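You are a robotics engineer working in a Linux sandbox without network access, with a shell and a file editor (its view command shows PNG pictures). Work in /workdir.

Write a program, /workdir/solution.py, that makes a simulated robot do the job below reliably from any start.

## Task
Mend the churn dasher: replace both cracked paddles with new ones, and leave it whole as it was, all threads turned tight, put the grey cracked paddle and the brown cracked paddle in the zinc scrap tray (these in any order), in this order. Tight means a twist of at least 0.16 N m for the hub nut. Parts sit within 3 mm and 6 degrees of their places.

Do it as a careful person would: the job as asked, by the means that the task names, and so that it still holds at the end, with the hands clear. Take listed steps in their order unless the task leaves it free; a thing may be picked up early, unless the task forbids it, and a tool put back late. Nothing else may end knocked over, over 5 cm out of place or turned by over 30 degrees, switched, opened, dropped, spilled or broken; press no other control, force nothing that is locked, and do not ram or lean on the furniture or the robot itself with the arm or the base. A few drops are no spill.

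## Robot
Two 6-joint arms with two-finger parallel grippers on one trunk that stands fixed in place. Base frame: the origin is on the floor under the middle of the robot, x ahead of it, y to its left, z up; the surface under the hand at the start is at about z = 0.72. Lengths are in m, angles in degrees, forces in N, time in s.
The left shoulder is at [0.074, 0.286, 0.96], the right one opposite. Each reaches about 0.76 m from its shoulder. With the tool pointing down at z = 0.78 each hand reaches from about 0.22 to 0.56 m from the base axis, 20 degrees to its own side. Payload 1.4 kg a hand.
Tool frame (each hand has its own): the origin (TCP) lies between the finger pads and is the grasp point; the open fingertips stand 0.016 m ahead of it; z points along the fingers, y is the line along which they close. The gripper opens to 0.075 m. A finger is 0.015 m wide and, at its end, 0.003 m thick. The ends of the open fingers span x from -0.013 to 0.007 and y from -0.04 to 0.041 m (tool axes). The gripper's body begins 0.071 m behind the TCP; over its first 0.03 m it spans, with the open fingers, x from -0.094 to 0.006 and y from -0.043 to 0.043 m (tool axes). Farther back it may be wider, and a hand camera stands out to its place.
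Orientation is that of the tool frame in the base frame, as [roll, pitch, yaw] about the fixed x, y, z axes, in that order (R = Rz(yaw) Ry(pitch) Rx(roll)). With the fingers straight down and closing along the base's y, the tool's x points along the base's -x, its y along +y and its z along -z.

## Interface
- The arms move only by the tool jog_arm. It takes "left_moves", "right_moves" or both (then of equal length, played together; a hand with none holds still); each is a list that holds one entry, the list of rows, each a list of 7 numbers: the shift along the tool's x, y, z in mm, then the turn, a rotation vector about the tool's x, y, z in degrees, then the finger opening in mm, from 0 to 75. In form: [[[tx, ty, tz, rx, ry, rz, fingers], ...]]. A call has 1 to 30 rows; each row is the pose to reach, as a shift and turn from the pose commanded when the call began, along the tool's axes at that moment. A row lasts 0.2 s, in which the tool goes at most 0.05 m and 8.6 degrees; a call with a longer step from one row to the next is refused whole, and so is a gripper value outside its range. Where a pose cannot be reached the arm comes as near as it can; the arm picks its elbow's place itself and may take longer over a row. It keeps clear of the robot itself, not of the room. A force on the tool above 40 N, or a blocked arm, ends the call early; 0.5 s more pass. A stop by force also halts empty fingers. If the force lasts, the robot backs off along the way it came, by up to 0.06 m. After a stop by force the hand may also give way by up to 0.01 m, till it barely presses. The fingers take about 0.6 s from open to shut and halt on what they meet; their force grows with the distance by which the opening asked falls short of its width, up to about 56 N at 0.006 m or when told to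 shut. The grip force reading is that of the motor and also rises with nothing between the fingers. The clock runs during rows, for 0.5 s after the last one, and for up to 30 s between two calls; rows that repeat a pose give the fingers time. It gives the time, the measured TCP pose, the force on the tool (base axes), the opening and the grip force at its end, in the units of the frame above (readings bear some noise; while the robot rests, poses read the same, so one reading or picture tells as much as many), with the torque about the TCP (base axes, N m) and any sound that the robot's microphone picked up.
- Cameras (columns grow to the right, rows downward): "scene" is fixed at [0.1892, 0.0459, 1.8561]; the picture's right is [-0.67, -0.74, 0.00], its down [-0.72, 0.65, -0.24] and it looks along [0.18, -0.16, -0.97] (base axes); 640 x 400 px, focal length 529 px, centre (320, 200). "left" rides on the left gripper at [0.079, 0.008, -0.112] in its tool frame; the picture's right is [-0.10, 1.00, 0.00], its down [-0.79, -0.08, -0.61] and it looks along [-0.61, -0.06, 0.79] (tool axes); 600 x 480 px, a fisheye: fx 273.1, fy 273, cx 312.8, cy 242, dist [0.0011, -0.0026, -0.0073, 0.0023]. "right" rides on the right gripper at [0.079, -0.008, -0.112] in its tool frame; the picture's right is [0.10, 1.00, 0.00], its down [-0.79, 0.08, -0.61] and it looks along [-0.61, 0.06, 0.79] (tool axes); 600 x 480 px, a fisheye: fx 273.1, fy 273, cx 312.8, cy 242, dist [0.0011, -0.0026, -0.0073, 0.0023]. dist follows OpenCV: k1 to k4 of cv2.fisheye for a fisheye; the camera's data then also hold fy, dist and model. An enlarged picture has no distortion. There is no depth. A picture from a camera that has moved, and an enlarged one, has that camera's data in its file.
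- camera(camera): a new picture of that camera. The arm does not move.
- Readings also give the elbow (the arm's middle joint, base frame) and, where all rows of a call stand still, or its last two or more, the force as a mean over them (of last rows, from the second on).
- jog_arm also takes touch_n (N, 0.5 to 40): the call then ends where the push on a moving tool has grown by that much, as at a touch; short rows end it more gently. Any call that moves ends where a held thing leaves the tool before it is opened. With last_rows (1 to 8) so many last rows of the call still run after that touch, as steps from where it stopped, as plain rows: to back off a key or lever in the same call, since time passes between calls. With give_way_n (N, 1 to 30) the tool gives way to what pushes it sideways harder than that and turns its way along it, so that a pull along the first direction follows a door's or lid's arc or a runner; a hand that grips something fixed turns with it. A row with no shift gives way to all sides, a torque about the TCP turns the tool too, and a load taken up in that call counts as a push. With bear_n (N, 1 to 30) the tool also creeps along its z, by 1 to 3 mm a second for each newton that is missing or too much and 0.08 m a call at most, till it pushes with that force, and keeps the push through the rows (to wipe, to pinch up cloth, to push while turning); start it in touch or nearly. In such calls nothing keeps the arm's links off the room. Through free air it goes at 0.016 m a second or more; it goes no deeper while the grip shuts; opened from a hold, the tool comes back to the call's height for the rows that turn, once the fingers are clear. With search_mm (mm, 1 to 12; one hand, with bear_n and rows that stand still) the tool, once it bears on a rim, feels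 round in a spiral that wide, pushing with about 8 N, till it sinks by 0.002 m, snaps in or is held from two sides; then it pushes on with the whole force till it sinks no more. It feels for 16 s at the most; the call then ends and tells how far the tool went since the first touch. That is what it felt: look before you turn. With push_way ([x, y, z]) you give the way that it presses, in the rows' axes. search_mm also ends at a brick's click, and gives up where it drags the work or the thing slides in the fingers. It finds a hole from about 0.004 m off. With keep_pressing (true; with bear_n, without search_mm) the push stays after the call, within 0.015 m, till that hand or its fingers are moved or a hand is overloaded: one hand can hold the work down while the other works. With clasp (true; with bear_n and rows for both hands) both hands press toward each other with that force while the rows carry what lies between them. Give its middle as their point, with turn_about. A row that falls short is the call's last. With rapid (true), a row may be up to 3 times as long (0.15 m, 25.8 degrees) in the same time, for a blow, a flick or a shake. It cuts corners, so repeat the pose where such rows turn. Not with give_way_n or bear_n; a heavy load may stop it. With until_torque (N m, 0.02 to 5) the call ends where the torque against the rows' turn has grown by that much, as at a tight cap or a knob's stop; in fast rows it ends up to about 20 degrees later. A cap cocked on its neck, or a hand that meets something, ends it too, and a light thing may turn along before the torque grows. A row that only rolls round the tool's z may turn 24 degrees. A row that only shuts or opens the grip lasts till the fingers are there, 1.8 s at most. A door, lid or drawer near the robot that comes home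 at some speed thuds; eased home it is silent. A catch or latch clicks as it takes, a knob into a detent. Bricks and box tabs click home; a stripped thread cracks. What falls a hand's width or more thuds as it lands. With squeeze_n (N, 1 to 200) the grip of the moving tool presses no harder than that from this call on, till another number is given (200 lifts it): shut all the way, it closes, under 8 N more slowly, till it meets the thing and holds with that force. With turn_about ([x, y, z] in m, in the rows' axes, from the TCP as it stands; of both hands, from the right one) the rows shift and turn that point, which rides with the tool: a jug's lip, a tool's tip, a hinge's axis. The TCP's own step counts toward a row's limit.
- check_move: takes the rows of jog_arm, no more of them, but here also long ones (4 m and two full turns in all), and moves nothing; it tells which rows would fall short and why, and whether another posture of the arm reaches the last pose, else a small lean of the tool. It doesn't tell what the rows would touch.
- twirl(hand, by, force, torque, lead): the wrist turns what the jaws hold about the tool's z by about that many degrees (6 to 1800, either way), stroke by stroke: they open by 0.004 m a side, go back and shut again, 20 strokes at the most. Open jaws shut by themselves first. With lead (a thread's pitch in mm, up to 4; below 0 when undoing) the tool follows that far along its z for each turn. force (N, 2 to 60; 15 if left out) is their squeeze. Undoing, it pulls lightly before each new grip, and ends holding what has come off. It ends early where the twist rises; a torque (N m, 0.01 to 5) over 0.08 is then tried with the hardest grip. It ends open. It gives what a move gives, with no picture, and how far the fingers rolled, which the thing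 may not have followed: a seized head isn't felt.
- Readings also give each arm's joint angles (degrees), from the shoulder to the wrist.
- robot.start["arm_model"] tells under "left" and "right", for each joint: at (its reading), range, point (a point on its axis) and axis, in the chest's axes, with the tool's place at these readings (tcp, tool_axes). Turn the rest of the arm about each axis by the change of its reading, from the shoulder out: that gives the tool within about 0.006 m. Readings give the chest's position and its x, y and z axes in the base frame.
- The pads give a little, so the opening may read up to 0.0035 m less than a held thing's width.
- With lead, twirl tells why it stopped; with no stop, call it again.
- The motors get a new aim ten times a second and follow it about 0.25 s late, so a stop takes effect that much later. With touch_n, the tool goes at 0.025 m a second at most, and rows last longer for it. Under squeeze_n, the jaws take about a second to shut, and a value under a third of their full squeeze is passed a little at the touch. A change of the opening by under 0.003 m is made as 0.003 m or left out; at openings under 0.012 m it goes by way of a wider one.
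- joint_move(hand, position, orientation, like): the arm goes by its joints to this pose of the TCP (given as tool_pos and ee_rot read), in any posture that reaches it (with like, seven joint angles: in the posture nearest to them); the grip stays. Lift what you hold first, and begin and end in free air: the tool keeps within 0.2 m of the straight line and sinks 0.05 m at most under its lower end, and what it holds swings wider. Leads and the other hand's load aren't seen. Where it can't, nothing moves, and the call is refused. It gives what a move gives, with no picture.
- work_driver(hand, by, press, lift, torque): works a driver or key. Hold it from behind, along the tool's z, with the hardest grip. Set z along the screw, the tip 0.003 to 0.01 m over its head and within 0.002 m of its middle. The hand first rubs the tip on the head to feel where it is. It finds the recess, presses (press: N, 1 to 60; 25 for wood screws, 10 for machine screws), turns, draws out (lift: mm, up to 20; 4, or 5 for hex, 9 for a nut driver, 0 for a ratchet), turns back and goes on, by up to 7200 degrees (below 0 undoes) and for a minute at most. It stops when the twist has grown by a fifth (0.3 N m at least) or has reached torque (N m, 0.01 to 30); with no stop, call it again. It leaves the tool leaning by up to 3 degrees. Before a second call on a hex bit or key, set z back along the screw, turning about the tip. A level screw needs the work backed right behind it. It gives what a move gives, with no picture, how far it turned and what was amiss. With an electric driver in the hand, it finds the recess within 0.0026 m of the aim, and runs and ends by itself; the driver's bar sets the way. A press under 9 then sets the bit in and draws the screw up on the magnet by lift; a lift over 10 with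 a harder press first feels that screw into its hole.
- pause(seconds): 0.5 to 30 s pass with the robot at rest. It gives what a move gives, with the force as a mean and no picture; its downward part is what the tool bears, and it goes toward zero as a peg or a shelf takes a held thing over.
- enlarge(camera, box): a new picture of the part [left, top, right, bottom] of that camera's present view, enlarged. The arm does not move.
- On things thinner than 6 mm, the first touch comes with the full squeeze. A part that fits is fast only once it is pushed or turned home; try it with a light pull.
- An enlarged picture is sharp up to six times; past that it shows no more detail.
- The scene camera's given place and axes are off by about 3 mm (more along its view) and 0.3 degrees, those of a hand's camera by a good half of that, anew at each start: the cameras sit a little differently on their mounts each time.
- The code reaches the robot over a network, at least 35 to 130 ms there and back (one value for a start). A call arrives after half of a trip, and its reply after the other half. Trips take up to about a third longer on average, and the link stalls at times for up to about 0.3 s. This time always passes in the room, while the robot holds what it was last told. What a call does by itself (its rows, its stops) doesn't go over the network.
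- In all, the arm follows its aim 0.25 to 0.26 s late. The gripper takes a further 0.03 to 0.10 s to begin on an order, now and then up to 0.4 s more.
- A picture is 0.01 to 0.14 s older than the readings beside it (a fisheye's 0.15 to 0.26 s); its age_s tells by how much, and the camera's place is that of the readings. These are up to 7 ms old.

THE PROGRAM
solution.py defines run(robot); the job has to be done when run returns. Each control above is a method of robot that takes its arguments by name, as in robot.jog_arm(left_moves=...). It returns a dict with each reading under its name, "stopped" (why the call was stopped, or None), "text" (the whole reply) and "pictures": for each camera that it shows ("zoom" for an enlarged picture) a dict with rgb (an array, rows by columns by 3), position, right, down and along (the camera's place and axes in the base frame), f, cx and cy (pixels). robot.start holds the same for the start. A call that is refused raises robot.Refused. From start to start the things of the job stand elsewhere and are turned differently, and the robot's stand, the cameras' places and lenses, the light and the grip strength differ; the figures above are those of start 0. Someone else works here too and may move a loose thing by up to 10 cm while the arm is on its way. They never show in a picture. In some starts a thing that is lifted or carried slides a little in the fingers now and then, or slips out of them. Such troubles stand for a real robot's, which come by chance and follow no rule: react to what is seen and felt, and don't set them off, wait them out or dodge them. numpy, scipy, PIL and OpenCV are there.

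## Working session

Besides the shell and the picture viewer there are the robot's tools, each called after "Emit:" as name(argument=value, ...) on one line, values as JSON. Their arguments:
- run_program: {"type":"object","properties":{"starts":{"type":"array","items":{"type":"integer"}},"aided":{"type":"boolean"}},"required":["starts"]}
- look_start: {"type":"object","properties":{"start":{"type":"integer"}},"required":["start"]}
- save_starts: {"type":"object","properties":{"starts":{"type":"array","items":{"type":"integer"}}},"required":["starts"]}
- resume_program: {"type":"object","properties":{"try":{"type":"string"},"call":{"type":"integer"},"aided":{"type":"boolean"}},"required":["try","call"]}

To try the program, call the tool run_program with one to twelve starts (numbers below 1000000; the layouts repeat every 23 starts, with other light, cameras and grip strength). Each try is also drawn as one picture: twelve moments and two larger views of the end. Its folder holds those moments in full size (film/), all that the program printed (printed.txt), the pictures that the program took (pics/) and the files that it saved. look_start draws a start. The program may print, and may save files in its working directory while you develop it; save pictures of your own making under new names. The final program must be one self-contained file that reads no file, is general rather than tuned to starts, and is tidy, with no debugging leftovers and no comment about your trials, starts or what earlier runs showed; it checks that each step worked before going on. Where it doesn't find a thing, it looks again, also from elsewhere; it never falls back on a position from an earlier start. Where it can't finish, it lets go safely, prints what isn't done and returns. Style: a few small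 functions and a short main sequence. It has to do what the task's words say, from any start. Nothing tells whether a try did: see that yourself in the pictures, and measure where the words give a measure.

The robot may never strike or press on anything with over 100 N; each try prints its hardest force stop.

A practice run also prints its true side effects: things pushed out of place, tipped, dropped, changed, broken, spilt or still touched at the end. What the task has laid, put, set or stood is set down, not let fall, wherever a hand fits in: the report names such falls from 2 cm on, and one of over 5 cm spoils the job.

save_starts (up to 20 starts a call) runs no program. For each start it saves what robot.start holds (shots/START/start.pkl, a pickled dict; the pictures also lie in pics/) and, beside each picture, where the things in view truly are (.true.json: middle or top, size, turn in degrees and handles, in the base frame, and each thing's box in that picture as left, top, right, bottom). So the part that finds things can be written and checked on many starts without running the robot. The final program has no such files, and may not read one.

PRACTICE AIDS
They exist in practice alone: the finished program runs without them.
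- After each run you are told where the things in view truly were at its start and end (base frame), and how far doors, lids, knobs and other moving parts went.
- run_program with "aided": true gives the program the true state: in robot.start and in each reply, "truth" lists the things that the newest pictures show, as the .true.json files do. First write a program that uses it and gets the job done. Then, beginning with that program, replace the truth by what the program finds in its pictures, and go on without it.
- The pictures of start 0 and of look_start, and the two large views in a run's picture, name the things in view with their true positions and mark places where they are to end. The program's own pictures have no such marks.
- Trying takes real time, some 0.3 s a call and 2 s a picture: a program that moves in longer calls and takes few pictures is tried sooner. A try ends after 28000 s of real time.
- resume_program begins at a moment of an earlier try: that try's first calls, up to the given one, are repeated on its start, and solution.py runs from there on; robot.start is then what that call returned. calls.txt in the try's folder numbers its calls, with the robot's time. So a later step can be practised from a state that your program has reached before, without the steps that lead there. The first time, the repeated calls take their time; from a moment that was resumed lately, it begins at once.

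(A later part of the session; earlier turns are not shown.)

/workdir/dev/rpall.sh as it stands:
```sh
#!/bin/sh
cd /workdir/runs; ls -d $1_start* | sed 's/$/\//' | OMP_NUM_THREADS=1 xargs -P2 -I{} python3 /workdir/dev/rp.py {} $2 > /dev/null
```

Emit:
run_program(starts=[4,8,9,10,12,15,3,7,11,14,16,22], aided=true)

```text
start 4: the program ran to its end; ended at 639 s after 356 calls; force stops 0; side effects: none; picture: runs/014_start4/film.png
truly, at the start (base frame, m): paddle middle [0.513, 0.265, 0.777], turned 3.0 degrees; paddle middle [0.487, -0.312, 0.809], turned -45.0 degrees; paddle middle [0.487, -0.248, 0.809], turned 45.0 degrees; paddle middle [0.516, 0.205, 0.777], turned 3.0 degrees; hub nut middle [0.455, -0.28, 0.866], turned -90.0 degrees; cracked paddle middle [0.423, -0.312, 0.809], turned -135.0 degrees; cracked paddle middle [0.423, -0.248, 0.809], turned 135.0 degrees; scrap tray top [0.464, -0.053, 0.724], turned -135.0 degrees; paddle rest middle [0.514, 0.235, 0.737], turned -87.0 degrees; dasher hub middle [0.455, -0.28, 0.795], turned -90.0 degrees
truly, at the end (base frame, m): paddle middle [0.424, -0.248, 0.809], turned 135.0 degrees; paddle middle [0.487, -0.312, 0.809], turned -45.0 degrees; paddle middle [0.487, -0.248, 0.809], turned 45.0 degrees; paddle middle [0.424, -0.312, 0.809], turned -135.0 degrees; hub nut middle [0.455, -0.28, 0.866], turned -64.0 degrees; cracked paddle middle [0.486, -0.021, 0.73], turned -136.0 degrees; cracked paddle middle [0.44, -0.09, 0.73], turned -135.0 degrees; scrap tray top [0.463, -0.054, 0.724], turned -135.0 degrees; dasher hub middle [0.455, -0.28, 0.795], turned -90.0 degrees
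The dasher is mended and the cracked paddles lie in the tray.
calls 357 t 638.5

start 8: the program ran to its end; ended at 694 s after 375 calls; force stops 0; side effects: none; picture: runs/014_start8/film.png
truly, at the start (base frame, m): paddle middle [0.391, 0.247, 0.777], turned -35.0 degrees; paddle middle [0.537, -0.262, 0.809], turned -45.0 degrees; paddle middle [0.537, -0.198, 0.809], turned 45.0 degrees; paddle middle [0.356, 0.198, 0.777], turned -35.0 degrees; hub nut middle [0.505, -0.23, 0.866], turned -90.0 degrees; cracked paddle middle [0.473, -0.262, 0.809], turned -135.0 degrees; cracked paddle middle [0.473, -0.198, 0.809], turned 135.0 degrees; scrap tray top [0.587, -0.055, 0.724], turned 179.0 degrees; dasher hub middle [0.505, -0.23, 0.795], turned -90.0 degrees; paddle rest middle [0.373, 0.222, 0.737], turned -125.0 degrees; zinc scrap tray middle [0.587, -0.055, 0.735], turned 179.0 degrees
truly, at the end (base frame, m): paddle middle [0.474, -0.198, 0.809], turned 135.0 degrees; paddle middle [0.537, -0.262, 0.809], turned -45.0 degrees; paddle middle [0.537, -0.198, 0.809], turned 45.0 degrees; paddle middle [0.473, -0.261, 0.809], turned -135.0 degrees; hub nut middle [0.505, -0.23, 0.866], turned -43.0 degrees; cracked paddle middle [0.561, -0.062, 0.74], turned 30.0 degrees; cracked paddle middle [0.544, -0.055, 0.73], turned 2.0 degrees; scrap tray top [0.589, -0.057, 0.724], turned 178.0 degrees; paddle rest middle [0.373, 0.222, 0.737], turned -125.0 degrees; dasher hub middle [0.505, -0.23, 0.795], turned -90.0 degrees
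! 235 433 the hub nut is not where it was
The dasher is mended and the cracked paddles lie in the tray.
calls 376 t 694.1

start 9: the program ran to its end; ended at 658 s after 389 calls; force stops 0; side effects: none; picture: runs/014_start9/film.png
truly, at the start (base frame, m): paddle middle [0.458, 0.363, 0.777], turned -25.0 degrees; paddle middle [0.487, -0.212, 0.809], turned -45.0 degrees; paddle middle [0.487, -0.148, 0.809], turned 45.0 degrees; paddle middle [0.433, 0.309, 0.777], turned -25.0 degrees; hub nut middle [0.455, -0.18, 0.866], turned -90.0 degrees; cracked paddle middle [0.423, -0.212, 0.809], turned -135.0 degrees; cracked paddle middle [0.423, -0.148, 0.809], turned 135.0 degrees; scrap tray top [0.372, 0.04, 0.724], turned 122.0 degrees; paddle rest middle [0.445, 0.336, 0.737], turned -115.0 degrees; dasher hub middle [0.455, -0.18, 0.795], turned -90.0 degrees
truly, at the end (base frame, m): paddle middle [0.424, -0.148, 0.809], turned 135.0 degrees; paddle middle [0.487, -0.212, 0.809], turned -45.0 degrees; paddle middle [0.487, -0.148, 0.809], turned 45.0 degrees; paddle middle [0.423, -0.211, 0.809], turned -135.0 degrees; hub nut middle [0.455, -0.18, 0.865], turned 122.0 degrees; cracked paddle middle [0.348, 0.08, 0.73], turned 123.0 degrees; cracked paddle middle [0.393, 0.003, 0.73], turned 121.0 degrees; scrap tray top [0.372, 0.04, 0.724], turned 122.0 degrees; paddle rest middle [0.445, 0.335, 0.737], turned -115.0 degrees; dasher hub middle [0.455, -0.18, 0.795], turned -90.0 degrees
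The dasher is mended and the cracked paddles lie in the tray.
calls 390 t 657.9

start 10: the program ran to its end; ended at 646 s after 377 calls; force stops 0; side effects: none; picture: runs/014_start10/film.png
truly, at the start (base frame, m): paddle middle [0.376, 0.319, 0.777], turned -2.0 degrees; paddle middle [0.487, -0.212, 0.809], turned -45.0 degrees; paddle middle [0.487, -0.148, 0.809], turned 45.0 degrees; paddle middle [0.374, 0.259, 0.777], turned -2.0 degrees; hub nut middle [0.455, -0.18, 0.866], turned -90.0 degrees; cracked paddle middle [0.423, -0.212, 0.809], turned -135.0 degrees; cracked paddle middle [0.423, -0.148, 0.809], turned 135.0 degrees; scrap tray top [0.408, 0.064, 0.724], turned 79.0 degrees; zinc scrap tray middle [0.408, 0.064, 0.735], turned 79.0 degrees; paddle rest middle [0.375, 0.289, 0.737], turned -92.0 degrees; dasher hub middle [0.455, -0.18, 0.795], turned -90.0 degrees
truly, at the end (base frame, m): paddle middle [0.423, -0.148, 0.809], turned 135.0 degrees; paddle middle [0.487, -0.212, 0.809], turned -45.0 degrees; paddle middle [0.487, -0.148, 0.809], turned 45.0 degrees; paddle middle [0.423, -0.211, 0.809], turned -135.0 degrees; hub nut middle [0.455, -0.18, 0.866], turned -144.0 degrees; cracked paddle middle [0.414, 0.1, 0.73], turned 79.0 degrees; cracked paddle middle [0.411, 0.021, 0.73], turned -101.0 degrees; scrap tray top [0.409, 0.064, 0.724], turned 79.0 degrees; paddle rest middle [0.375, 0.289, 0.737], turned -92.0 degrees; dasher hub middle [0.455, -0.18, 0.795], turned -90.0 degrees
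! 194 340 the left arm cannot reach [ 0.274 -0.148  0.812]
! 328 576 the fingers missed the brown paddle
The dasher is mended and the cracked paddles lie in the tray.
calls 378 t 646.5

start 12: the program ran to its end; ended at 725 s after 414 calls; force stops 0; side effects: none; picture: runs/014_start12/film.png
truly, at the start (base frame, m): paddle middle [0.422, 0.362, 0.777], turned 2.0 degrees; paddle middle [0.487, -0.212, 0.809], turned -45.0 degrees; paddle middle [0.487, -0.148, 0.809], turned 45.0 degrees; paddle middle [0.424, 0.302, 0.777], turned 2.0 degrees; hub nut middle [0.455, -0.18, 0.866], turned -90.0 degrees; cracked paddle middle [0.423, -0.212, 0.809], turned -135.0 degrees; cracked paddle middle [0.423, -0.148, 0.809], turned 135.0 degrees; scrap tray top [0.408, 0.068, 0.724], turned -19.0 degrees; zinc scrap tray middle [0.408, 0.068, 0.735], turned -19.0 degrees; paddle rest middle [0.423, 0.332, 0.737], turned -88.0 degrees; dasher hub middle [0.455, -0.18, 0.795], turned -90.0 degrees
truly, at the end (base frame, m): paddle middle [0.424, -0.148, 0.809], turned 135.0 degrees; paddle middle [0.487, -0.212, 0.809], turned -45.0 degrees; paddle middle [0.487, -0.148, 0.809], turned 45.0 degrees; paddle middle [0.423, -0.212, 0.809], turned -135.0 degrees; hub nut middle [0.455, -0.18, 0.865], turned -157.0 degrees; cracked paddle middle [0.454, 0.062, 0.73], turned -19.0 degrees; cracked paddle middle [0.372, 0.082, 0.73], turned -20.0 degrees; scrap tray top [0.408, 0.068, 0.724], turned -19.0 degrees; paddle rest middle [0.423, 0.332, 0.737], turned -88.0 degrees; dasher hub middle [0.455, -0.18, 0.795], turned -90.0 degrees
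! 381 678 the fingers missed the grey paddle
! 389 687 the fingers missed the grey paddle
The dasher is mended and the cracked paddles lie in the tray.
calls 415 t 725.2

start 15: the program ran to its end; ended at 713 s after 394 calls; force stops 0; side effects: none; picture: runs/014_start15/film.png
truly, at the start (base frame, m): paddle middle [0.388, 0.266, 0.777], turned -23.0 degrees; paddle middle [0.537, -0.162, 0.809], turned -45.0 degrees; paddle middle [0.537, -0.098, 0.809], turned 45.0 degrees; paddle middle [0.364, 0.211, 0.777], turned -23.0 degrees; hub nut middle [0.505, -0.13, 0.866], turned -90.0 degrees; cracked paddle middle [0.473, -0.162, 0.809], turned -135.0 degrees; cracked paddle middle [0.473, -0.098, 0.809], turned 135.0 degrees; scrap tray top [0.641, 0.08, 0.724], turned -128.0 degrees; paddle rest middle [0.376, 0.238, 0.737], turned -113.0 degrees; dasher hub middle [0.505, -0.13, 0.795], turned -90.0 degrees; zinc scrap tray middle [0.641, 0.08, 0.735], turned -128.0 degrees
truly, at the end (base frame, m): paddle middle [0.473, -0.098, 0.809], turned 135.0 degrees; paddle middle [0.537, -0.162, 0.809], turned -45.0 degrees; paddle middle [0.537, -0.098, 0.809], turned 45.0 degrees; paddle middle [0.473, -0.162, 0.809], turned -135.0 degrees; hub nut middle [0.505, -0.13, 0.865], turned 168.0 degrees; cracked paddle middle [0.673, 0.106, 0.73], turned 52.0 degrees; cracked paddle middle [0.617, 0.047, 0.73], turned -127.0 degrees; scrap tray top [0.641, 0.08, 0.724], turned -128.0 degrees; paddle rest middle [0.376, 0.239, 0.737], turned -113.0 degrees
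The dasher is mended and the cracked paddles lie in the tray.
calls 395 t 712.7

start 3: the program ran to its end; ended at 638 s after 367 calls; force stops 0; side effects: none; picture: runs/014_start3/film.png
truly, at the start (base frame, m): paddle middle [0.539, 0.236, 0.777], turned -23.0 degrees; paddle middle [0.487, -0.262, 0.809], turned -45.0 degrees; paddle middle [0.487, -0.198, 0.809], turned 45.0 degrees; paddle middle [0.516, 0.18, 0.777], turned -23.0 degrees; hub nut middle [0.455, -0.23, 0.866], turned -90.0 degrees; cracked paddle middle [0.423, -0.262, 0.809], turned -135.0 degrees; cracked paddle middle [0.423, -0.198, 0.809], turned 135.0 degrees; scrap tray top [0.315, -0.016, 0.724], turned -143.0 degrees; paddle rest middle [0.527, 0.208, 0.737], turned -113.0 degrees; dasher hub middle [0.455, -0.23, 0.795], turned -90.0 degrees
truly, at the end (base frame, m): paddle middle [0.423, -0.198, 0.809], turned 135.0 degrees; paddle middle [0.487, -0.262, 0.809], turned -45.0 degrees; paddle middle [0.487, -0.198, 0.809], turned 45.0 degrees; paddle middle [0.423, -0.262, 0.809], turned -135.0 degrees; hub nut middle [0.455, -0.23, 0.865], turned 15.0 degrees; cracked paddle middle [0.278, -0.023, 0.73], turned 21.0 degrees; cracked paddle middle [0.349, 0.004, 0.73], turned 36.0 degrees; scrap tray top [0.315, -0.016, 0.724], turned -143.0 degrees; dasher hub middle [0.455, -0.23, 0.795], turned -90.0 degrees
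! 343 604 the fingers missed the grey paddle
The dasher is mended and the cracked paddles lie in the tray.
calls 368 t 638.1

start 7: the program ran to its end; ended at 682 s after 403 calls; force stops 0; side effects: none; picture: runs/014_start7/film.png
truly, at the start (base frame, m): paddle middle [0.375, 0.293, 0.777], turned 18.0 degrees; paddle middle [0.537, -0.262, 0.809], turned -45.0 degrees; paddle middle [0.537, -0.198, 0.809], turned 45.0 degrees; paddle middle [0.393, 0.236, 0.777], turned 18.0 degrees; hub nut middle [0.505, -0.23, 0.866], turned -90.0 degrees; cracked paddle middle [0.473, -0.262, 0.809], turned -135.0 degrees; cracked paddle middle [0.473, -0.198, 0.809], turned 135.0 degrees; scrap tray top [0.572, 0.014, 0.724], turned -42.0 degrees; paddle rest middle [0.384, 0.264, 0.737], turned -72.0 degrees; zinc scrap tray middle [0.572, 0.014, 0.735], turned -42.0 degrees
truly, at the end (base frame, m): paddle middle [0.474, -0.198, 0.809], turned 135.0 degrees; paddle middle [0.537, -0.262, 0.809], turned -45.0 degrees; paddle middle [0.537, -0.198, 0.809], turned 45.0 degrees; paddle middle [0.473, -0.261, 0.809], turned -135.0 degrees; hub nut middle [0.505, -0.23, 0.865], turned -107.0 degrees; cracked paddle middle [0.618, -0.002, 0.73], turned 139.0 degrees; cracked paddle middle [0.543, 0.042, 0.73], turned -42.0 degrees; scrap tray top [0.574, 0.013, 0.724], turned -42.0 degrees; paddle rest middle [0.384, 0.264, 0.737], turned -72.0 degrees; dasher hub middle [0.505, -0.23, 0.795], turned -90.0 degrees
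The dasher is mended and the cracked paddles lie in the tray.
calls 404 t 682.2

start 11: the program ran to its end; ended at 723 s after 396 calls; force stops 0; side effects: none; picture: runs/014_start11/film.png
truly, at the start (base frame, m): paddle middle [0.52, 0.263, 0.777], turned 31.0 degrees; paddle middle [0.587, -0.312, 0.809], turned -45.0 degrees; paddle middle [0.587, -0.248, 0.809], turned 45.0 degrees; paddle middle [0.552, 0.212, 0.777], turned 31.0 degrees; hub nut middle [0.555, -0.28, 0.866], turned -90.0 degrees; cracked paddle middle [0.523, -0.312, 0.809], turned -135.0 degrees; cracked paddle middle [0.523, -0.248, 0.809], turned 135.0 degrees; scrap tray top [0.463, -0.068, 0.724], turned 152.0 degrees; paddle rest middle [0.536, 0.237, 0.737], turned -59.0 degrees
truly, at the end (base frame, m): paddle middle [0.524, -0.248, 0.809], turned 135.0 degrees; paddle middle [0.586, -0.312, 0.809], turned -45.0 degrees; paddle middle [0.587, -0.249, 0.809], turned 45.0 degrees; paddle middle [0.523, -0.311, 0.809], turned -135.0 degrees; hub nut middle [0.555, -0.28, 0.866], turned 158.0 degrees; cracked paddle middle [0.423, -0.053, 0.73], turned 151.0 degrees; cracked paddle middle [0.493, -0.092, 0.73], turned -30.0 degrees; scrap tray top [0.465, -0.068, 0.724], turned 152.0 degrees; dasher hub middle [0.555, -0.28, 0.795], turned -90.0 degrees
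! 223 406 the new paddle has been moved
The dasher is mended and the cracked paddles lie in the tray.
calls 397 t 723.3

start 14: the program ran to its end; ended at 722 s after 425 calls; force stops 0; side effects: none; picture: runs/014_start14/film.png
truly, at the start (base frame, m): paddle middle [0.593, 0.275, 0.777], turned 23.0 degrees; paddle middle [0.537, -0.212, 0.809], turned -45.0 degrees; paddle middle [0.537, -0.148, 0.809], turned 45.0 degrees; paddle middle [0.617, 0.22, 0.777], turned 23.0 degrees; hub nut middle [0.505, -0.18, 0.866], turned -90.0 degrees; cracked paddle middle [0.473, -0.212, 0.809], turned -135.0 degrees; cracked paddle middle [0.473, -0.148, 0.809], turned 135.0 degrees; scrap tray top [0.482, 0.058, 0.724], turned 4.0 degrees
truly, at the end (base frame, m): paddle middle [0.474, -0.148, 0.809], turned 135.0 degrees; paddle middle [0.537, -0.212, 0.809], turned -45.0 degrees; paddle middle [0.537, -0.148, 0.809], turned 45.0 degrees; paddle middle [0.474, -0.212, 0.809], turned -135.0 degrees; hub nut middle [0.505, -0.18, 0.866], turned -111.0 degrees; cracked paddle middle [0.511, 0.074, 0.73], turned -175.0 degrees; cracked paddle middle [0.435, 0.064, 0.73], turned 19.0 degrees; scrap tray top [0.484, 0.059, 0.724], turned 4.0 degrees
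The dasher is mended and the cracked paddles lie in the tray.
calls 426 t 721.7

start 16: the program ran to its end; ended at 643 s after 355 calls; force stops 0; side effects: none; picture: runs/014_start16/film.png
truly, at the start (base frame, m): paddle middle [0.371, 0.248, 0.777], turned -30.0 degrees; paddle middle [0.487, -0.312, 0.809], turned -45.0 degrees; paddle middle [0.487, -0.248, 0.809], turned 45.0 degrees; paddle middle [0.341, 0.196, 0.777], turned -30.0 degrees; hub nut middle [0.455, -0.28, 0.866], turned -90.0 degrees; cracked paddle middle [0.423, -0.312, 0.809], turned -135.0 degrees; cracked paddle middle [0.423, -0.248, 0.809], turned 135.0 degrees; scrap tray top [0.352, -0.076, 0.724], turned -20.0 degrees; zinc scrap tray middle [0.352, -0.076, 0.735], turned -20.0 degrees; dasher hub middle [0.455, -0.28, 0.795], turned -90.0 degrees; paddle rest middle [0.356, 0.222, 0.737], turned -120.0 degrees
truly, at the end (base frame, m): paddle middle [0.424, -0.248, 0.809], turned 135.0 degrees; paddle middle [0.486, -0.312, 0.809], turned -45.0 degrees; paddle middle [0.487, -0.248, 0.809], turned 45.0 degrees; paddle middle [0.423, -0.312, 0.809], turned -135.0 degrees; hub nut middle [0.455, -0.28, 0.865], turned -91.0 degrees; cracked paddle middle [0.315, -0.058, 0.73], turned -22.0 degrees; cracked paddle middle [0.406, -0.078, 0.73], turned -22.0 degrees; scrap tray top [0.37, -0.066, 0.724], turned -20.0 degrees; dasher hub middle [0.455, -0.28, 0.795], turned -90.0 degrees; paddle rest middle [0.354, 0.219, 0.737], turned -120.0 degrees
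The dasher is mended and the cracked paddles lie in the tray.
calls 356 t 643.3

start 22: the program ran to its end; ended at 765 s after 436 calls; force stops 0; side effects: none; picture: runs/014_start22/film.png
truly, at the start (base frame, m): paddle middle [0.532, 0.409, 0.777], turned 19.0 degrees; paddle middle [0.537, -0.162, 0.809], turned -45.0 degrees; paddle middle [0.537, -0.098, 0.809], turned 45.0 degrees; paddle middle [0.552, 0.352, 0.777], turned 19.0 degrees; hub nut middle [0.505, -0.13, 0.866], turned -90.0 degrees; cracked paddle middle [0.473, -0.162, 0.809], turned -135.0 degrees; cracked paddle middle [0.473, -0.098, 0.809], turned 135.0 degrees; scrap tray top [0.47, 0.082, 0.724], turned 14.0 degrees; zinc scrap tray middle [0.47, 0.082, 0.735], turned 14.0 degrees; paddle rest middle [0.542, 0.38, 0.737], turned -71.0 degrees; dasher hub middle [0.505, -0.13, 0.795], turned -90.0 degrees
truly, at the end (base frame, m): paddle middle [0.473, -0.098, 0.809], turned 135.0 degrees; paddle middle [0.537, -0.162, 0.809], turned -45.0 degrees; paddle middle [0.537, -0.099, 0.809], turned 45.0 degrees; paddle middle [0.473, -0.162, 0.809], turned -135.0 degrees; hub nut middle [0.505, -0.13, 0.865], turned 173.0 degrees; cracked paddle middle [0.434, 0.091, 0.73], turned 103.0 degrees; cracked paddle middle [0.516, 0.098, 0.73], turned 13.0 degrees; scrap tray top [0.47, 0.083, 0.724], turned 14.0 degrees; paddle rest middle [0.542, 0.38, 0.737], turned -71.0 degrees
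! 401 718 the fingers missed the grey paddle
! 411 730 the fingers missed the grey paddle
The dasher is mended and the cracked paddles lie in the tray.
calls 437 t 764.5
```

```bash
cd /workdir/dev; mkdir -p old/v5; cp p*.py old/v5/; ls /workdir/runs | grep 014; (nohup sh rpall.sh 014 > /dev/null 2>&1 &); sleep 1; echo started
```

```text
014_start10
014_start11
014_start12
014_start14
014_start15
014_start16
014_start22
014_start3
014_start4
014_start7
014_start8
014_start9
started
```

View /workdir/runs/014_start8/film.png

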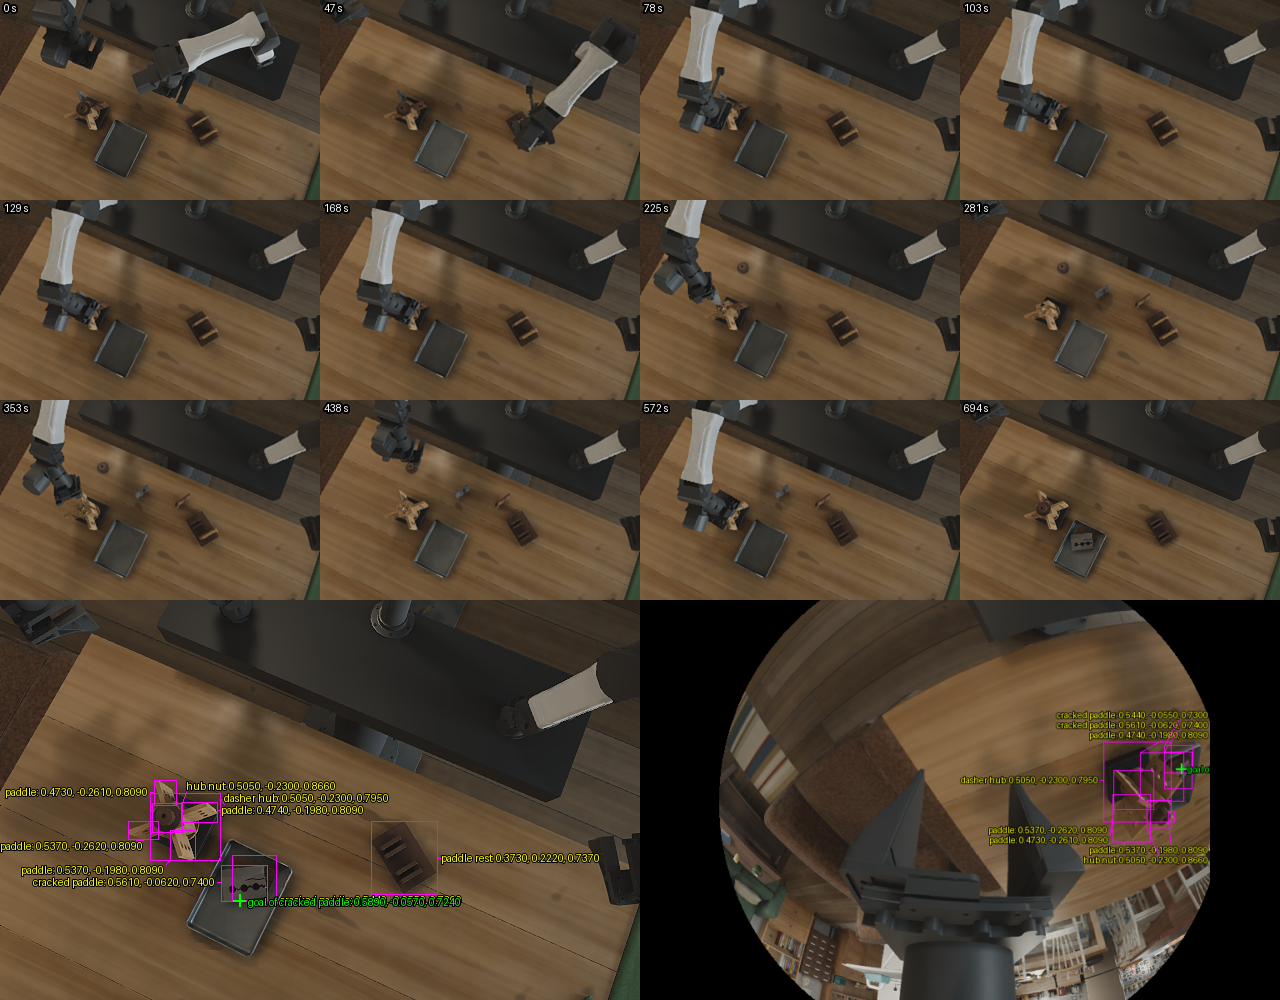

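Emit:
run_program(starts=[40,41,42,43,44,46,47,48,51,52,59,54])

```text
start 40: the program ran to its end; ended at 689 s after 387 calls; force stops 0; side effects: none; picture: runs/015_start40/film.png
truly, at the start (base frame, m): paddle middle [0.557, 0.184, 0.777], turned -19.0 degrees; paddle middle [0.587, -0.362, 0.809], turned -45.0 degrees; paddle middle [0.587, -0.298, 0.809], turned 45.0 degrees; paddle middle [0.537, 0.128, 0.777], turned -19.0 degrees; hub nut middle [0.555, -0.33, 0.866], turned -90.0 degrees; cracked paddle middle [0.523, -0.362, 0.809], turned -135.0 degrees; cracked paddle middle [0.523, -0.298, 0.809], turned 135.0 degrees; scrap tray top [0.484, -0.095, 0.724], turned -160.0 degrees; paddle rest middle [0.547, 0.156, 0.737], turned -109.0 degrees
truly, at the end (base frame, m): paddle middle [0.524, -0.298, 0.809], turned 135.0 degrees; paddle middle [0.587, -0.362, 0.809], turned -45.0 degrees; paddle middle [0.587, -0.298, 0.809], turned 45.0 degrees; paddle middle [0.524, -0.362, 0.809], turned -135.0 degrees; hub nut middle [0.555, -0.33, 0.865], turned -109.0 degrees; cracked paddle middle [0.522, -0.08, 0.73], turned -159.0 degrees; cracked paddle middle [0.444, -0.104, 0.73], turned 20.0 degrees; scrap tray top [0.484, -0.095, 0.724], turned -160.0 degrees; dasher hub middle [0.555, -0.33, 0.795], turned -90.0 degrees
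The dasher is mended and the cracked paddles lie in the tray.
calls 388 t 688.9

start 41: the program ran to its end; ended at 623 s after 371 calls; force stops 0; side effects: none; picture: runs/015_start41/film.png
truly, at the start (base frame, m): paddle middle [0.458, 0.239, 0.777], turned 24.0 degrees; paddle middle [0.537, -0.312, 0.809], turned -45.0 degrees; paddle middle [0.537, -0.248, 0.809], turned 45.0 degrees; paddle middle [0.483, 0.185, 0.777], turned 24.0 degrees; hub nut middle [0.505, -0.28, 0.866], turned -90.0 degrees; cracked paddle middle [0.473, -0.312, 0.809], turned -135.0 degrees; cracked paddle middle [0.473, -0.248, 0.809], turned 135.0 degrees; scrap tray top [0.494, -0.006, 0.724], turned 104.0 degrees; zinc scrap tray middle [0.494, -0.006, 0.735], turned 104.0 degrees; paddle rest middle [0.47, 0.212, 0.737], turned -66.0 degrees; dasher hub middle [0.505, -0.28, 0.795], turned -90.0 degrees
truly, at the end (base frame, m): paddle middle [0.474, -0.248, 0.809], turned 135.0 degrees; paddle middle [0.537, -0.312, 0.809], turned -45.0 degrees; paddle middle [0.537, -0.248, 0.809], turned 45.0 degrees; paddle middle [0.473, -0.311, 0.809], turned -135.0 degrees; hub nut middle [0.505, -0.28, 0.866], turned -163.0 degrees; cracked paddle middle [0.481, 0.036, 0.73], turned -77.0 degrees; cracked paddle middle [0.5, -0.045, 0.73], turned -77.0 degrees; scrap tray top [0.494, -0.006, 0.724], turned 104.0 degrees; dasher hub middle [0.505, -0.28, 0.795], turned -90.0 degrees; paddle rest middle [0.47, 0.213, 0.737], turned -66.0 degrees
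The dasher is mended and the cracked paddles lie in the tray.
calls 372 t 622.6

start 42: the program ran to its end; ended at 653 s after 359 calls; force stops 0; side effects: none; picture: runs/015_start42/film.png
truly, at the start (base frame, m): paddle middle [0.54, 0.298, 0.777], turned -2.0 degrees; paddle middle [0.487, -0.212, 0.809], turned -45.0 degrees; paddle middle [0.487, -0.148, 0.809], turned 45.0 degrees; paddle middle [0.538, 0.238, 0.777], turned -2.0 degrees; hub nut middle [0.455, -0.18, 0.866], turned -90.0 degrees; cracked paddle middle [0.423, -0.212, 0.809], turned -135.0 degrees; cracked paddle middle [0.423, -0.148, 0.809], turned 135.0 degrees; scrap tray top [0.513, 0.08, 0.724], turned 158.0 degrees; paddle rest middle [0.539, 0.268, 0.737], turned -92.0 degrees; dasher hub middle [0.455, -0.18, 0.795], turned -90.0 degrees
truly, at the end (base frame, m): paddle middle [0.424, -0.148, 0.809], turned 135.0 degrees; paddle middle [0.487, -0.212, 0.809], turned -45.0 degrees; paddle middle [0.487, -0.148, 0.809], turned 45.0 degrees; paddle middle [0.423, -0.211, 0.809], turned -135.0 degrees; hub nut middle [0.455, -0.18, 0.866], turned -118.0 degrees; cracked paddle middle [0.553, 0.062, 0.73], turned -35.0 degrees; cracked paddle middle [0.478, 0.1, 0.73], turned -21.0 degrees; scrap tray top [0.516, 0.08, 0.724], turned 158.0 degrees; dasher hub middle [0.455, -0.18, 0.795], turned -90.0 degrees
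The dasher is mended and the cracked paddles lie in the tray.
calls 360 t 652.5

start 43: the program ran to its end; ended at 708 s after 405 calls; force stops 0; side effects: none; picture: runs/015_start43/film.png
truly, at the start (base frame, m): paddle middle [0.475, 0.321, 0.777], turned -13.0 degrees; paddle middle [0.537, -0.162, 0.809], turned -45.0 degrees; paddle middle [0.537, -0.098, 0.809], turned 45.0 degrees; paddle middle [0.461, 0.262, 0.777], turned -13.0 degrees; hub nut middle [0.505, -0.13, 0.866], turned -90.0 degrees; cracked paddle middle [0.473, -0.162, 0.809], turned -135.0 degrees; cracked paddle middle [0.473, -0.098, 0.809], turned 135.0 degrees; scrap tray top [0.501, 0.078, 0.724], turned 36.0 degrees; zinc scrap tray middle [0.501, 0.078, 0.735], turned 36.0 degrees; paddle rest middle [0.468, 0.291, 0.737], turned -103.0 degrees; dasher hub middle [0.505, -0.13, 0.795], turned -90.0 degrees
truly, at the end (base frame, m): paddle middle [0.474, -0.098, 0.809], turned 135.0 degrees; paddle middle [0.537, -0.162, 0.809], turned -45.0 degrees; paddle middle [0.537, -0.099, 0.809], turned 45.0 degrees; paddle middle [0.473, -0.161, 0.809], turned -135.0 degrees; hub nut middle [0.505, -0.13, 0.866], turned 174.0 degrees; cracked paddle middle [0.464, 0.056, 0.73], turned -143.0 degrees; cracked paddle middle [0.535, 0.106, 0.73], turned -143.0 degrees; scrap tray top [0.501, 0.078, 0.724], turned 36.0 degrees; paddle rest middle [0.468, 0.291, 0.737], turned -103.0 degrees
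The dasher is mended and the cracked paddles lie in the tray.
calls 406 t 707.7

start 44: the program ran to its end; ended at 624 s after 354 calls; force stops 0; side effects: none; picture: runs/015_start44/film.png
truly, at the start (base frame, m): paddle middle [0.456, 0.316, 0.777], turned -1.0 degrees; paddle middle [0.487, -0.212, 0.809], turned -45.0 degrees; paddle middle [0.487, -0.148, 0.809], turned 45.0 degrees; paddle middle [0.455, 0.256, 0.777], turned -1.0 degrees; hub nut middle [0.455, -0.18, 0.866], turned -90.0 degrees; cracked paddle middle [0.423, -0.212, 0.809], turned -135.0 degrees; cracked paddle middle [0.423, -0.148, 0.809], turned 135.0 degrees; scrap tray top [0.477, 0.08, 0.724], turned -109.0 degrees; zinc scrap tray middle [0.477, 0.08, 0.735], turned -109.0 degrees; dasher hub middle [0.455, -0.18, 0.795], turned -90.0 degrees; paddle rest middle [0.456, 0.286, 0.737], turned -91.0 degrees
truly, at the end (base frame, m): paddle middle [0.424, -0.148, 0.809], turned 135.0 degrees; paddle middle [0.487, -0.212, 0.809], turned -45.0 degrees; paddle middle [0.487, -0.148, 0.809], turned 45.0 degrees; paddle middle [0.423, -0.211, 0.809], turned -135.0 degrees; hub nut middle [0.455, -0.18, 0.866], turned -109.0 degrees; cracked paddle middle [0.484, 0.118, 0.73], turned -17.0 degrees; cracked paddle middle [0.471, 0.033, 0.73], turned -108.0 degrees; scrap tray top [0.478, 0.08, 0.724], turned -109.0 degrees; paddle rest middle [0.456, 0.286, 0.737], turned -91.0 degrees; dasher hub middle [0.455, -0.18, 0.795], turned -90.0 degrees
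The dasher is mended and the cracked paddles lie in the tray.
calls 355 t 624.3

start 46: the program ran to its end; ended at 672 s after 410 calls; force stops 0; side effects: none; picture: runs/015_start46/film.png
truly, at the start (base frame, m): paddle middle [0.385, 0.294, 0.777], turned -17.0 degrees; paddle middle [0.537, -0.262, 0.809], turned -45.0 degrees; paddle middle [0.537, -0.198, 0.809], turned 45.0 degrees; paddle middle [0.367, 0.237, 0.777], turned -17.0 degrees; hub nut middle [0.505, -0.23, 0.866], turned -90.0 degrees; cracked paddle middle [0.473, -0.262, 0.809], turned -135.0 degrees; cracked paddle middle [0.473, -0.198, 0.809], turned 135.0 degrees; scrap tray top [0.575, -0.013, 0.724], turned 56.0 degrees; paddle rest middle [0.376, 0.265, 0.737], turned -107.0 degrees; zinc scrap tray middle [0.575, -0.013, 0.735], turned 56.0 degrees; dasher hub middle [0.505, -0.23, 0.795], turned -90.0 degrees
truly, at the end (base frame, m): paddle middle [0.474, -0.198, 0.809], turned 135.0 degrees; paddle middle [0.537, -0.262, 0.809], turned -45.0 degrees; paddle middle [0.537, -0.198, 0.809], turned 45.0 degrees; paddle middle [0.473, -0.262, 0.809], turned -135.0 degrees; hub nut middle [0.505, -0.23, 0.866], turned -57.0 degrees; cracked paddle middle [0.6, 0.014, 0.73], turned 54.0 degrees; cracked paddle middle [0.557, -0.054, 0.73], turned -125.0 degrees; scrap tray top [0.576, -0.014, 0.724], turned 56.0 degrees; paddle rest middle [0.376, 0.265, 0.737], turned -107.0 degrees; dasher hub middle [0.505, -0.23, 0.795], turned -90.0 degrees
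The dasher is mended and the cracked paddles lie in the tray.
calls 411 t 672.2

start 47: the program ran to its end; ended at 600 s after 357 calls; force stops 0; side effects: none; picture: runs/015_start47/film.png
truly, at the start (base frame, m): paddle middle [0.506, 0.214, 0.777], turned -31.0 degrees; paddle middle [0.487, -0.362, 0.809], turned -45.0 degrees; paddle middle [0.487, -0.298, 0.809], turned 45.0 degrees; paddle middle [0.475, 0.163, 0.777], turned -31.0 degrees; hub nut middle [0.455, -0.33, 0.866], turned -90.0 degrees; cracked paddle middle [0.423, -0.362, 0.809], turned -135.0 degrees; cracked paddle middle [0.423, -0.298, 0.809], turned 135.0 degrees; scrap tray top [0.583, -0.128, 0.724], turned 86.0 degrees; paddle rest middle [0.49, 0.188, 0.737], turned -121.0 degrees; dasher hub middle [0.455, -0.33, 0.795], turned -90.0 degrees; zinc scrap tray middle [0.583, -0.128, 0.735], turned 86.0 degrees
truly, at the end (base frame, m): paddle middle [0.424, -0.298, 0.809], turned 135.0 degrees; paddle middle [0.487, -0.362, 0.809], turned -45.0 degrees; paddle middle [0.487, -0.298, 0.809], turned 45.0 degrees; paddle middle [0.424, -0.362, 0.809], turned -135.0 degrees; hub nut middle [0.455, -0.33, 0.866], turned -115.0 degrees; cracked paddle middle [0.584, -0.091, 0.73], turned 86.0 degrees; cracked paddle middle [0.572, -0.171, 0.73], turned -94.0 degrees; scrap tray top [0.583, -0.129, 0.724], turned 86.0 degrees; dasher hub middle [0.455, -0.33, 0.795], turned -90.0 degrees; green t-shirt middle [0.411, 0.775, 0.722], its own corners (two of the hem, then the upper outer ends) [[0.18, 0.942, 0.722], [0.18, 0.609, 0.722], [0.526, 0.523, 0.723], [0.526, 1.027, 0.723]], the middle of its top edge [0.614, 0.775, 0.722], 100% lying open
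The dasher is mended and the cracked paddles lie in the tray.
calls 358 t 600.0

start 48: the program ran to its end; ended at 639 s after 363 calls; force stops 0; side effects: none; picture: runs/015_start48/film.png
truly, at the start (base frame, m): paddle middle [0.487, 0.169, 0.777], turned 13.0 degrees; paddle middle [0.537, -0.362, 0.809], turned -45.0 degrees; paddle middle [0.537, -0.298, 0.809], turned 45.0 degrees; paddle middle [0.5, 0.111, 0.777], turned 13.0 degrees; hub nut middle [0.505, -0.33, 0.866], turned -90.0 degrees; cracked paddle middle [0.473, -0.362, 0.809], turned -135.0 degrees; cracked paddle middle [0.473, -0.298, 0.809], turned 135.0 degrees; scrap tray top [0.486, -0.121, 0.724], turned -113.0 degrees; dasher hub middle [0.505, -0.33, 0.795], turned -90.0 degrees; zinc scrap tray middle [0.486, -0.121, 0.735], turned -113.0 degrees; paddle rest middle [0.493, 0.14, 0.737], turned -77.0 degrees
truly, at the end (base frame, m): paddle middle [0.474, -0.298, 0.809], turned 135.0 degrees; paddle middle [0.537, -0.362, 0.809], turned -45.0 degrees; paddle middle [0.537, -0.298, 0.809], turned 45.0 degrees; paddle middle [0.473, -0.362, 0.809], turned -135.0 degrees; hub nut middle [0.505, -0.33, 0.866], turned -112.0 degrees; cracked paddle middle [0.463, -0.16, 0.73], turned 67.0 degrees; cracked paddle middle [0.5, -0.08, 0.73], turned 66.0 degrees; scrap tray top [0.488, -0.117, 0.724], turned -114.0 degrees; dasher hub middle [0.505, -0.33, 0.795], turned -90.0 degrees; green t-shirt middle [0.461, 0.775, 0.722], its own corners (two of the hem, then the upper outer ends) [[0.23, 0.942, 0.722], [0.23, 0.609, 0.722], [0.576, 0.523, 0.723], [0.576, 1.027, 0.723]], the middle of its top edge [0.664, 0.775, 0.722], 100% lying open
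! 140 272 a part slipped out of the left hand
! 141 273 the left arm met something
The dasher is mended and the cracked paddles lie in the tray.
calls 364 t 638.6

start 51: the program ran to its end; ended at 1302 s after 841 calls; force stops 0; side effects: dasher cracked is still touched; picture: runs/015_start51/film.png
truly, at the start (base frame, m): paddle middle [0.518, 0.263, 0.777], turned 14.0 degrees; paddle middle [0.537, -0.262, 0.809], turned -45.0 degrees; paddle middle [0.537, -0.198, 0.809], turned 45.0 degrees; paddle middle [0.532, 0.205, 0.777], turned 14.0 degrees; hub nut middle [0.505, -0.23, 0.866], turned -90.0 degrees; cracked paddle middle [0.473, -0.262, 0.809], turned -135.0 degrees; cracked paddle middle [0.473, -0.198, 0.809], turned 135.0 degrees; scrap tray top [0.521, -0.026, 0.724], turned -14.0 degrees; dasher hub middle [0.505, -0.23, 0.795], turned -90.0 degrees; paddle rest middle [0.525, 0.234, 0.737], turned -76.0 degrees; zinc scrap tray middle [0.521, -0.026, 0.735], turned -14.0 degrees
truly, at the end (base frame, m): paddle middle [0.537, -0.262, 0.809], turned -45.0 degrees; paddle middle [0.481, -0.014, 0.73], turned 166.0 degrees; paddle middle [0.537, -0.198, 0.809], turned 45.0 degrees; paddle middle [0.473, -0.262, 0.809], turned -135.0 degrees; hub nut middle [0.505, -0.23, 0.866], turned 92.0 degrees; cracked paddle middle [0.259, 0.507, 0.96], turned 120.0 degrees; cracked paddle middle [0.473, -0.198, 0.809], turned 135.0 degrees; scrap tray top [0.521, -0.026, 0.724], turned -14.0 degrees; dasher hub middle [0.505, -0.23, 0.795], turned -90.0 degrees; zinc scrap tray middle [0.521, -0.026, 0.735], turned -14.0 degrees
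! 355 605 the scrap tray is not where it was
! 443 733 the scrap tray is nowhere to be seen
! 531 859 the scrap tray is nowhere to be seen
! 618 985 the scrap tray is nowhere to be seen
! 657 1045 the scrap tray is not where it was
! 745 1165 the scrap tray is nowhere to be seen
! 778 1212 the scrap tray is not where it was
aborted
calls 842 t 1302.1

start 52: the program ran to its end; ended at 637 s after 386 calls; force stops 0; side effects: none; picture: runs/015_start52/film.png
truly, at the start (base frame, m): paddle middle [0.575, 0.231, 0.777], turned 8.0 degrees; paddle middle [0.537, -0.312, 0.809], turned -45.0 degrees; paddle middle [0.537, -0.248, 0.809], turned 45.0 degrees; paddle middle [0.583, 0.172, 0.777], turned 8.0 degrees; hub nut middle [0.505, -0.28, 0.866], turned -90.0 degrees; cracked paddle middle [0.473, -0.312, 0.809], turned -135.0 degrees; cracked paddle middle [0.473, -0.248, 0.809], turned 135.0 degrees; scrap tray top [0.45, -0.067, 0.724], turned -108.0 degrees; paddle rest middle [0.578, 0.201, 0.737], turned -82.0 degrees; dasher hub middle [0.505, -0.28, 0.795], turned -90.0 degrees
truly, at the end (base frame, m): paddle middle [0.474, -0.248, 0.809], turned 135.0 degrees; paddle middle [0.537, -0.312, 0.809], turned -45.0 degrees; paddle middle [0.537, -0.248, 0.809], turned 45.0 degrees; paddle middle [0.473, -0.311, 0.809], turned -135.0 degrees; hub nut middle [0.505, -0.28, 0.865], turned -126.0 degrees; cracked paddle middle [0.449, -0.11, 0.73], turned -109.0 degrees; cracked paddle middle [0.461, -0.025, 0.73], turned 72.0 degrees; scrap tray top [0.45, -0.068, 0.724], turned -108.0 degrees; dasher hub middle [0.505, -0.28, 0.795], turned -90.0 degrees
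The dasher is mended and the cracked paddles lie in the tray.
calls 387 t 637.3

start 59: the program ran to its end; ended at 701 s after 415 calls; force stops 0; side effects: none; picture: runs/015_start59/film.png
truly, at the start (base frame, m): paddle middle [0.387, 0.255, 0.777], turned -8.0 degrees; paddle middle [0.537, -0.162, 0.809], turned -45.0 degrees; paddle middle [0.537, -0.098, 0.809], turned 45.0 degrees; paddle middle [0.378, 0.196, 0.777], turned -8.0 degrees; hub nut middle [0.505, -0.13, 0.866], turned -90.0 degrees; cracked paddle middle [0.473, -0.162, 0.809], turned -135.0 degrees; cracked paddle middle [0.473, -0.098, 0.809], turned 135.0 degrees; scrap tray top [0.636, 0.095, 0.724], turned 179.0 degrees; paddle rest middle [0.382, 0.226, 0.737], turned -98.0 degrees; dasher hub middle [0.505, -0.13, 0.795], turned -90.0 degrees; zinc scrap tray middle [0.636, 0.095, 0.735], turned 179.0 degrees
truly, at the end (base frame, m): paddle middle [0.474, -0.098, 0.809], turned 135.0 degrees; paddle middle [0.537, -0.162, 0.809], turned -45.0 degrees; paddle middle [0.537, -0.098, 0.809], turned 45.0 degrees; paddle middle [0.473, -0.162, 0.809], turned -135.0 degrees; hub nut middle [0.505, -0.13, 0.865], turned -108.0 degrees; cracked paddle middle [0.606, 0.084, 0.742], turned -88.0 degrees; cracked paddle middle [0.6, 0.1, 0.73], turned -179.0 degrees; scrap tray top [0.636, 0.094, 0.724], turned 179.0 degrees; paddle rest middle [0.382, 0.226, 0.737], turned -98.0 degrees
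The dasher is mended and the cracked paddles lie in the tray.
calls 416 t 700.5

start 54: the program ran to its end; ended at 656 s after 381 calls; force stops 0; side effects: none; picture: runs/015_start54/film.png
truly, at the start (base frame, m): paddle middle [0.391, 0.247, 0.777], turned -35.0 degrees; paddle middle [0.537, -0.262, 0.809], turned -45.0 degrees; paddle middle [0.537, -0.198, 0.809], turned 45.0 degrees; paddle middle [0.356, 0.198, 0.777], turned -35.0 degrees; hub nut middle [0.505, -0.23, 0.866], turned -90.0 degrees; cracked paddle middle [0.473, -0.262, 0.809], turned -135.0 degrees; cracked paddle middle [0.473, -0.198, 0.809], turned 135.0 degrees; scrap tray top [0.587, -0.055, 0.724], turned 179.0 degrees; paddle rest middle [0.373, 0.222, 0.737], turned -125.0 degrees; zinc scrap tray middle [0.587, -0.055, 0.735], turned 179.0 degrees
truly, at the end (base frame, m): paddle middle [0.474, -0.198, 0.809], turned 135.0 degrees; paddle middle [0.537, -0.262, 0.809], turned -45.0 degrees; paddle middle [0.537, -0.198, 0.809], turned 45.0 degrees; paddle middle [0.473, -0.262, 0.809], turned -135.0 degrees; hub nut middle [0.505, -0.23, 0.866], turned -119.0 degrees; cracked paddle middle [0.567, -0.044, 0.74], turned 89.0 degrees; cracked paddle middle [0.549, -0.052, 0.73], turned 0.0 degrees; scrap tray top [0.587, -0.056, 0.724], turned 179.0 degrees; paddle rest middle [0.373, 0.222, 0.737], turned -125.0 degrees; dasher hub middle [0.505, -0.23, 0.795], turned -90.0 degrees
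! 359 621 the fingers missed the grey paddle
The dasher is mended and the cracked paddles lie in the tray.
calls 382 t 655.8
```

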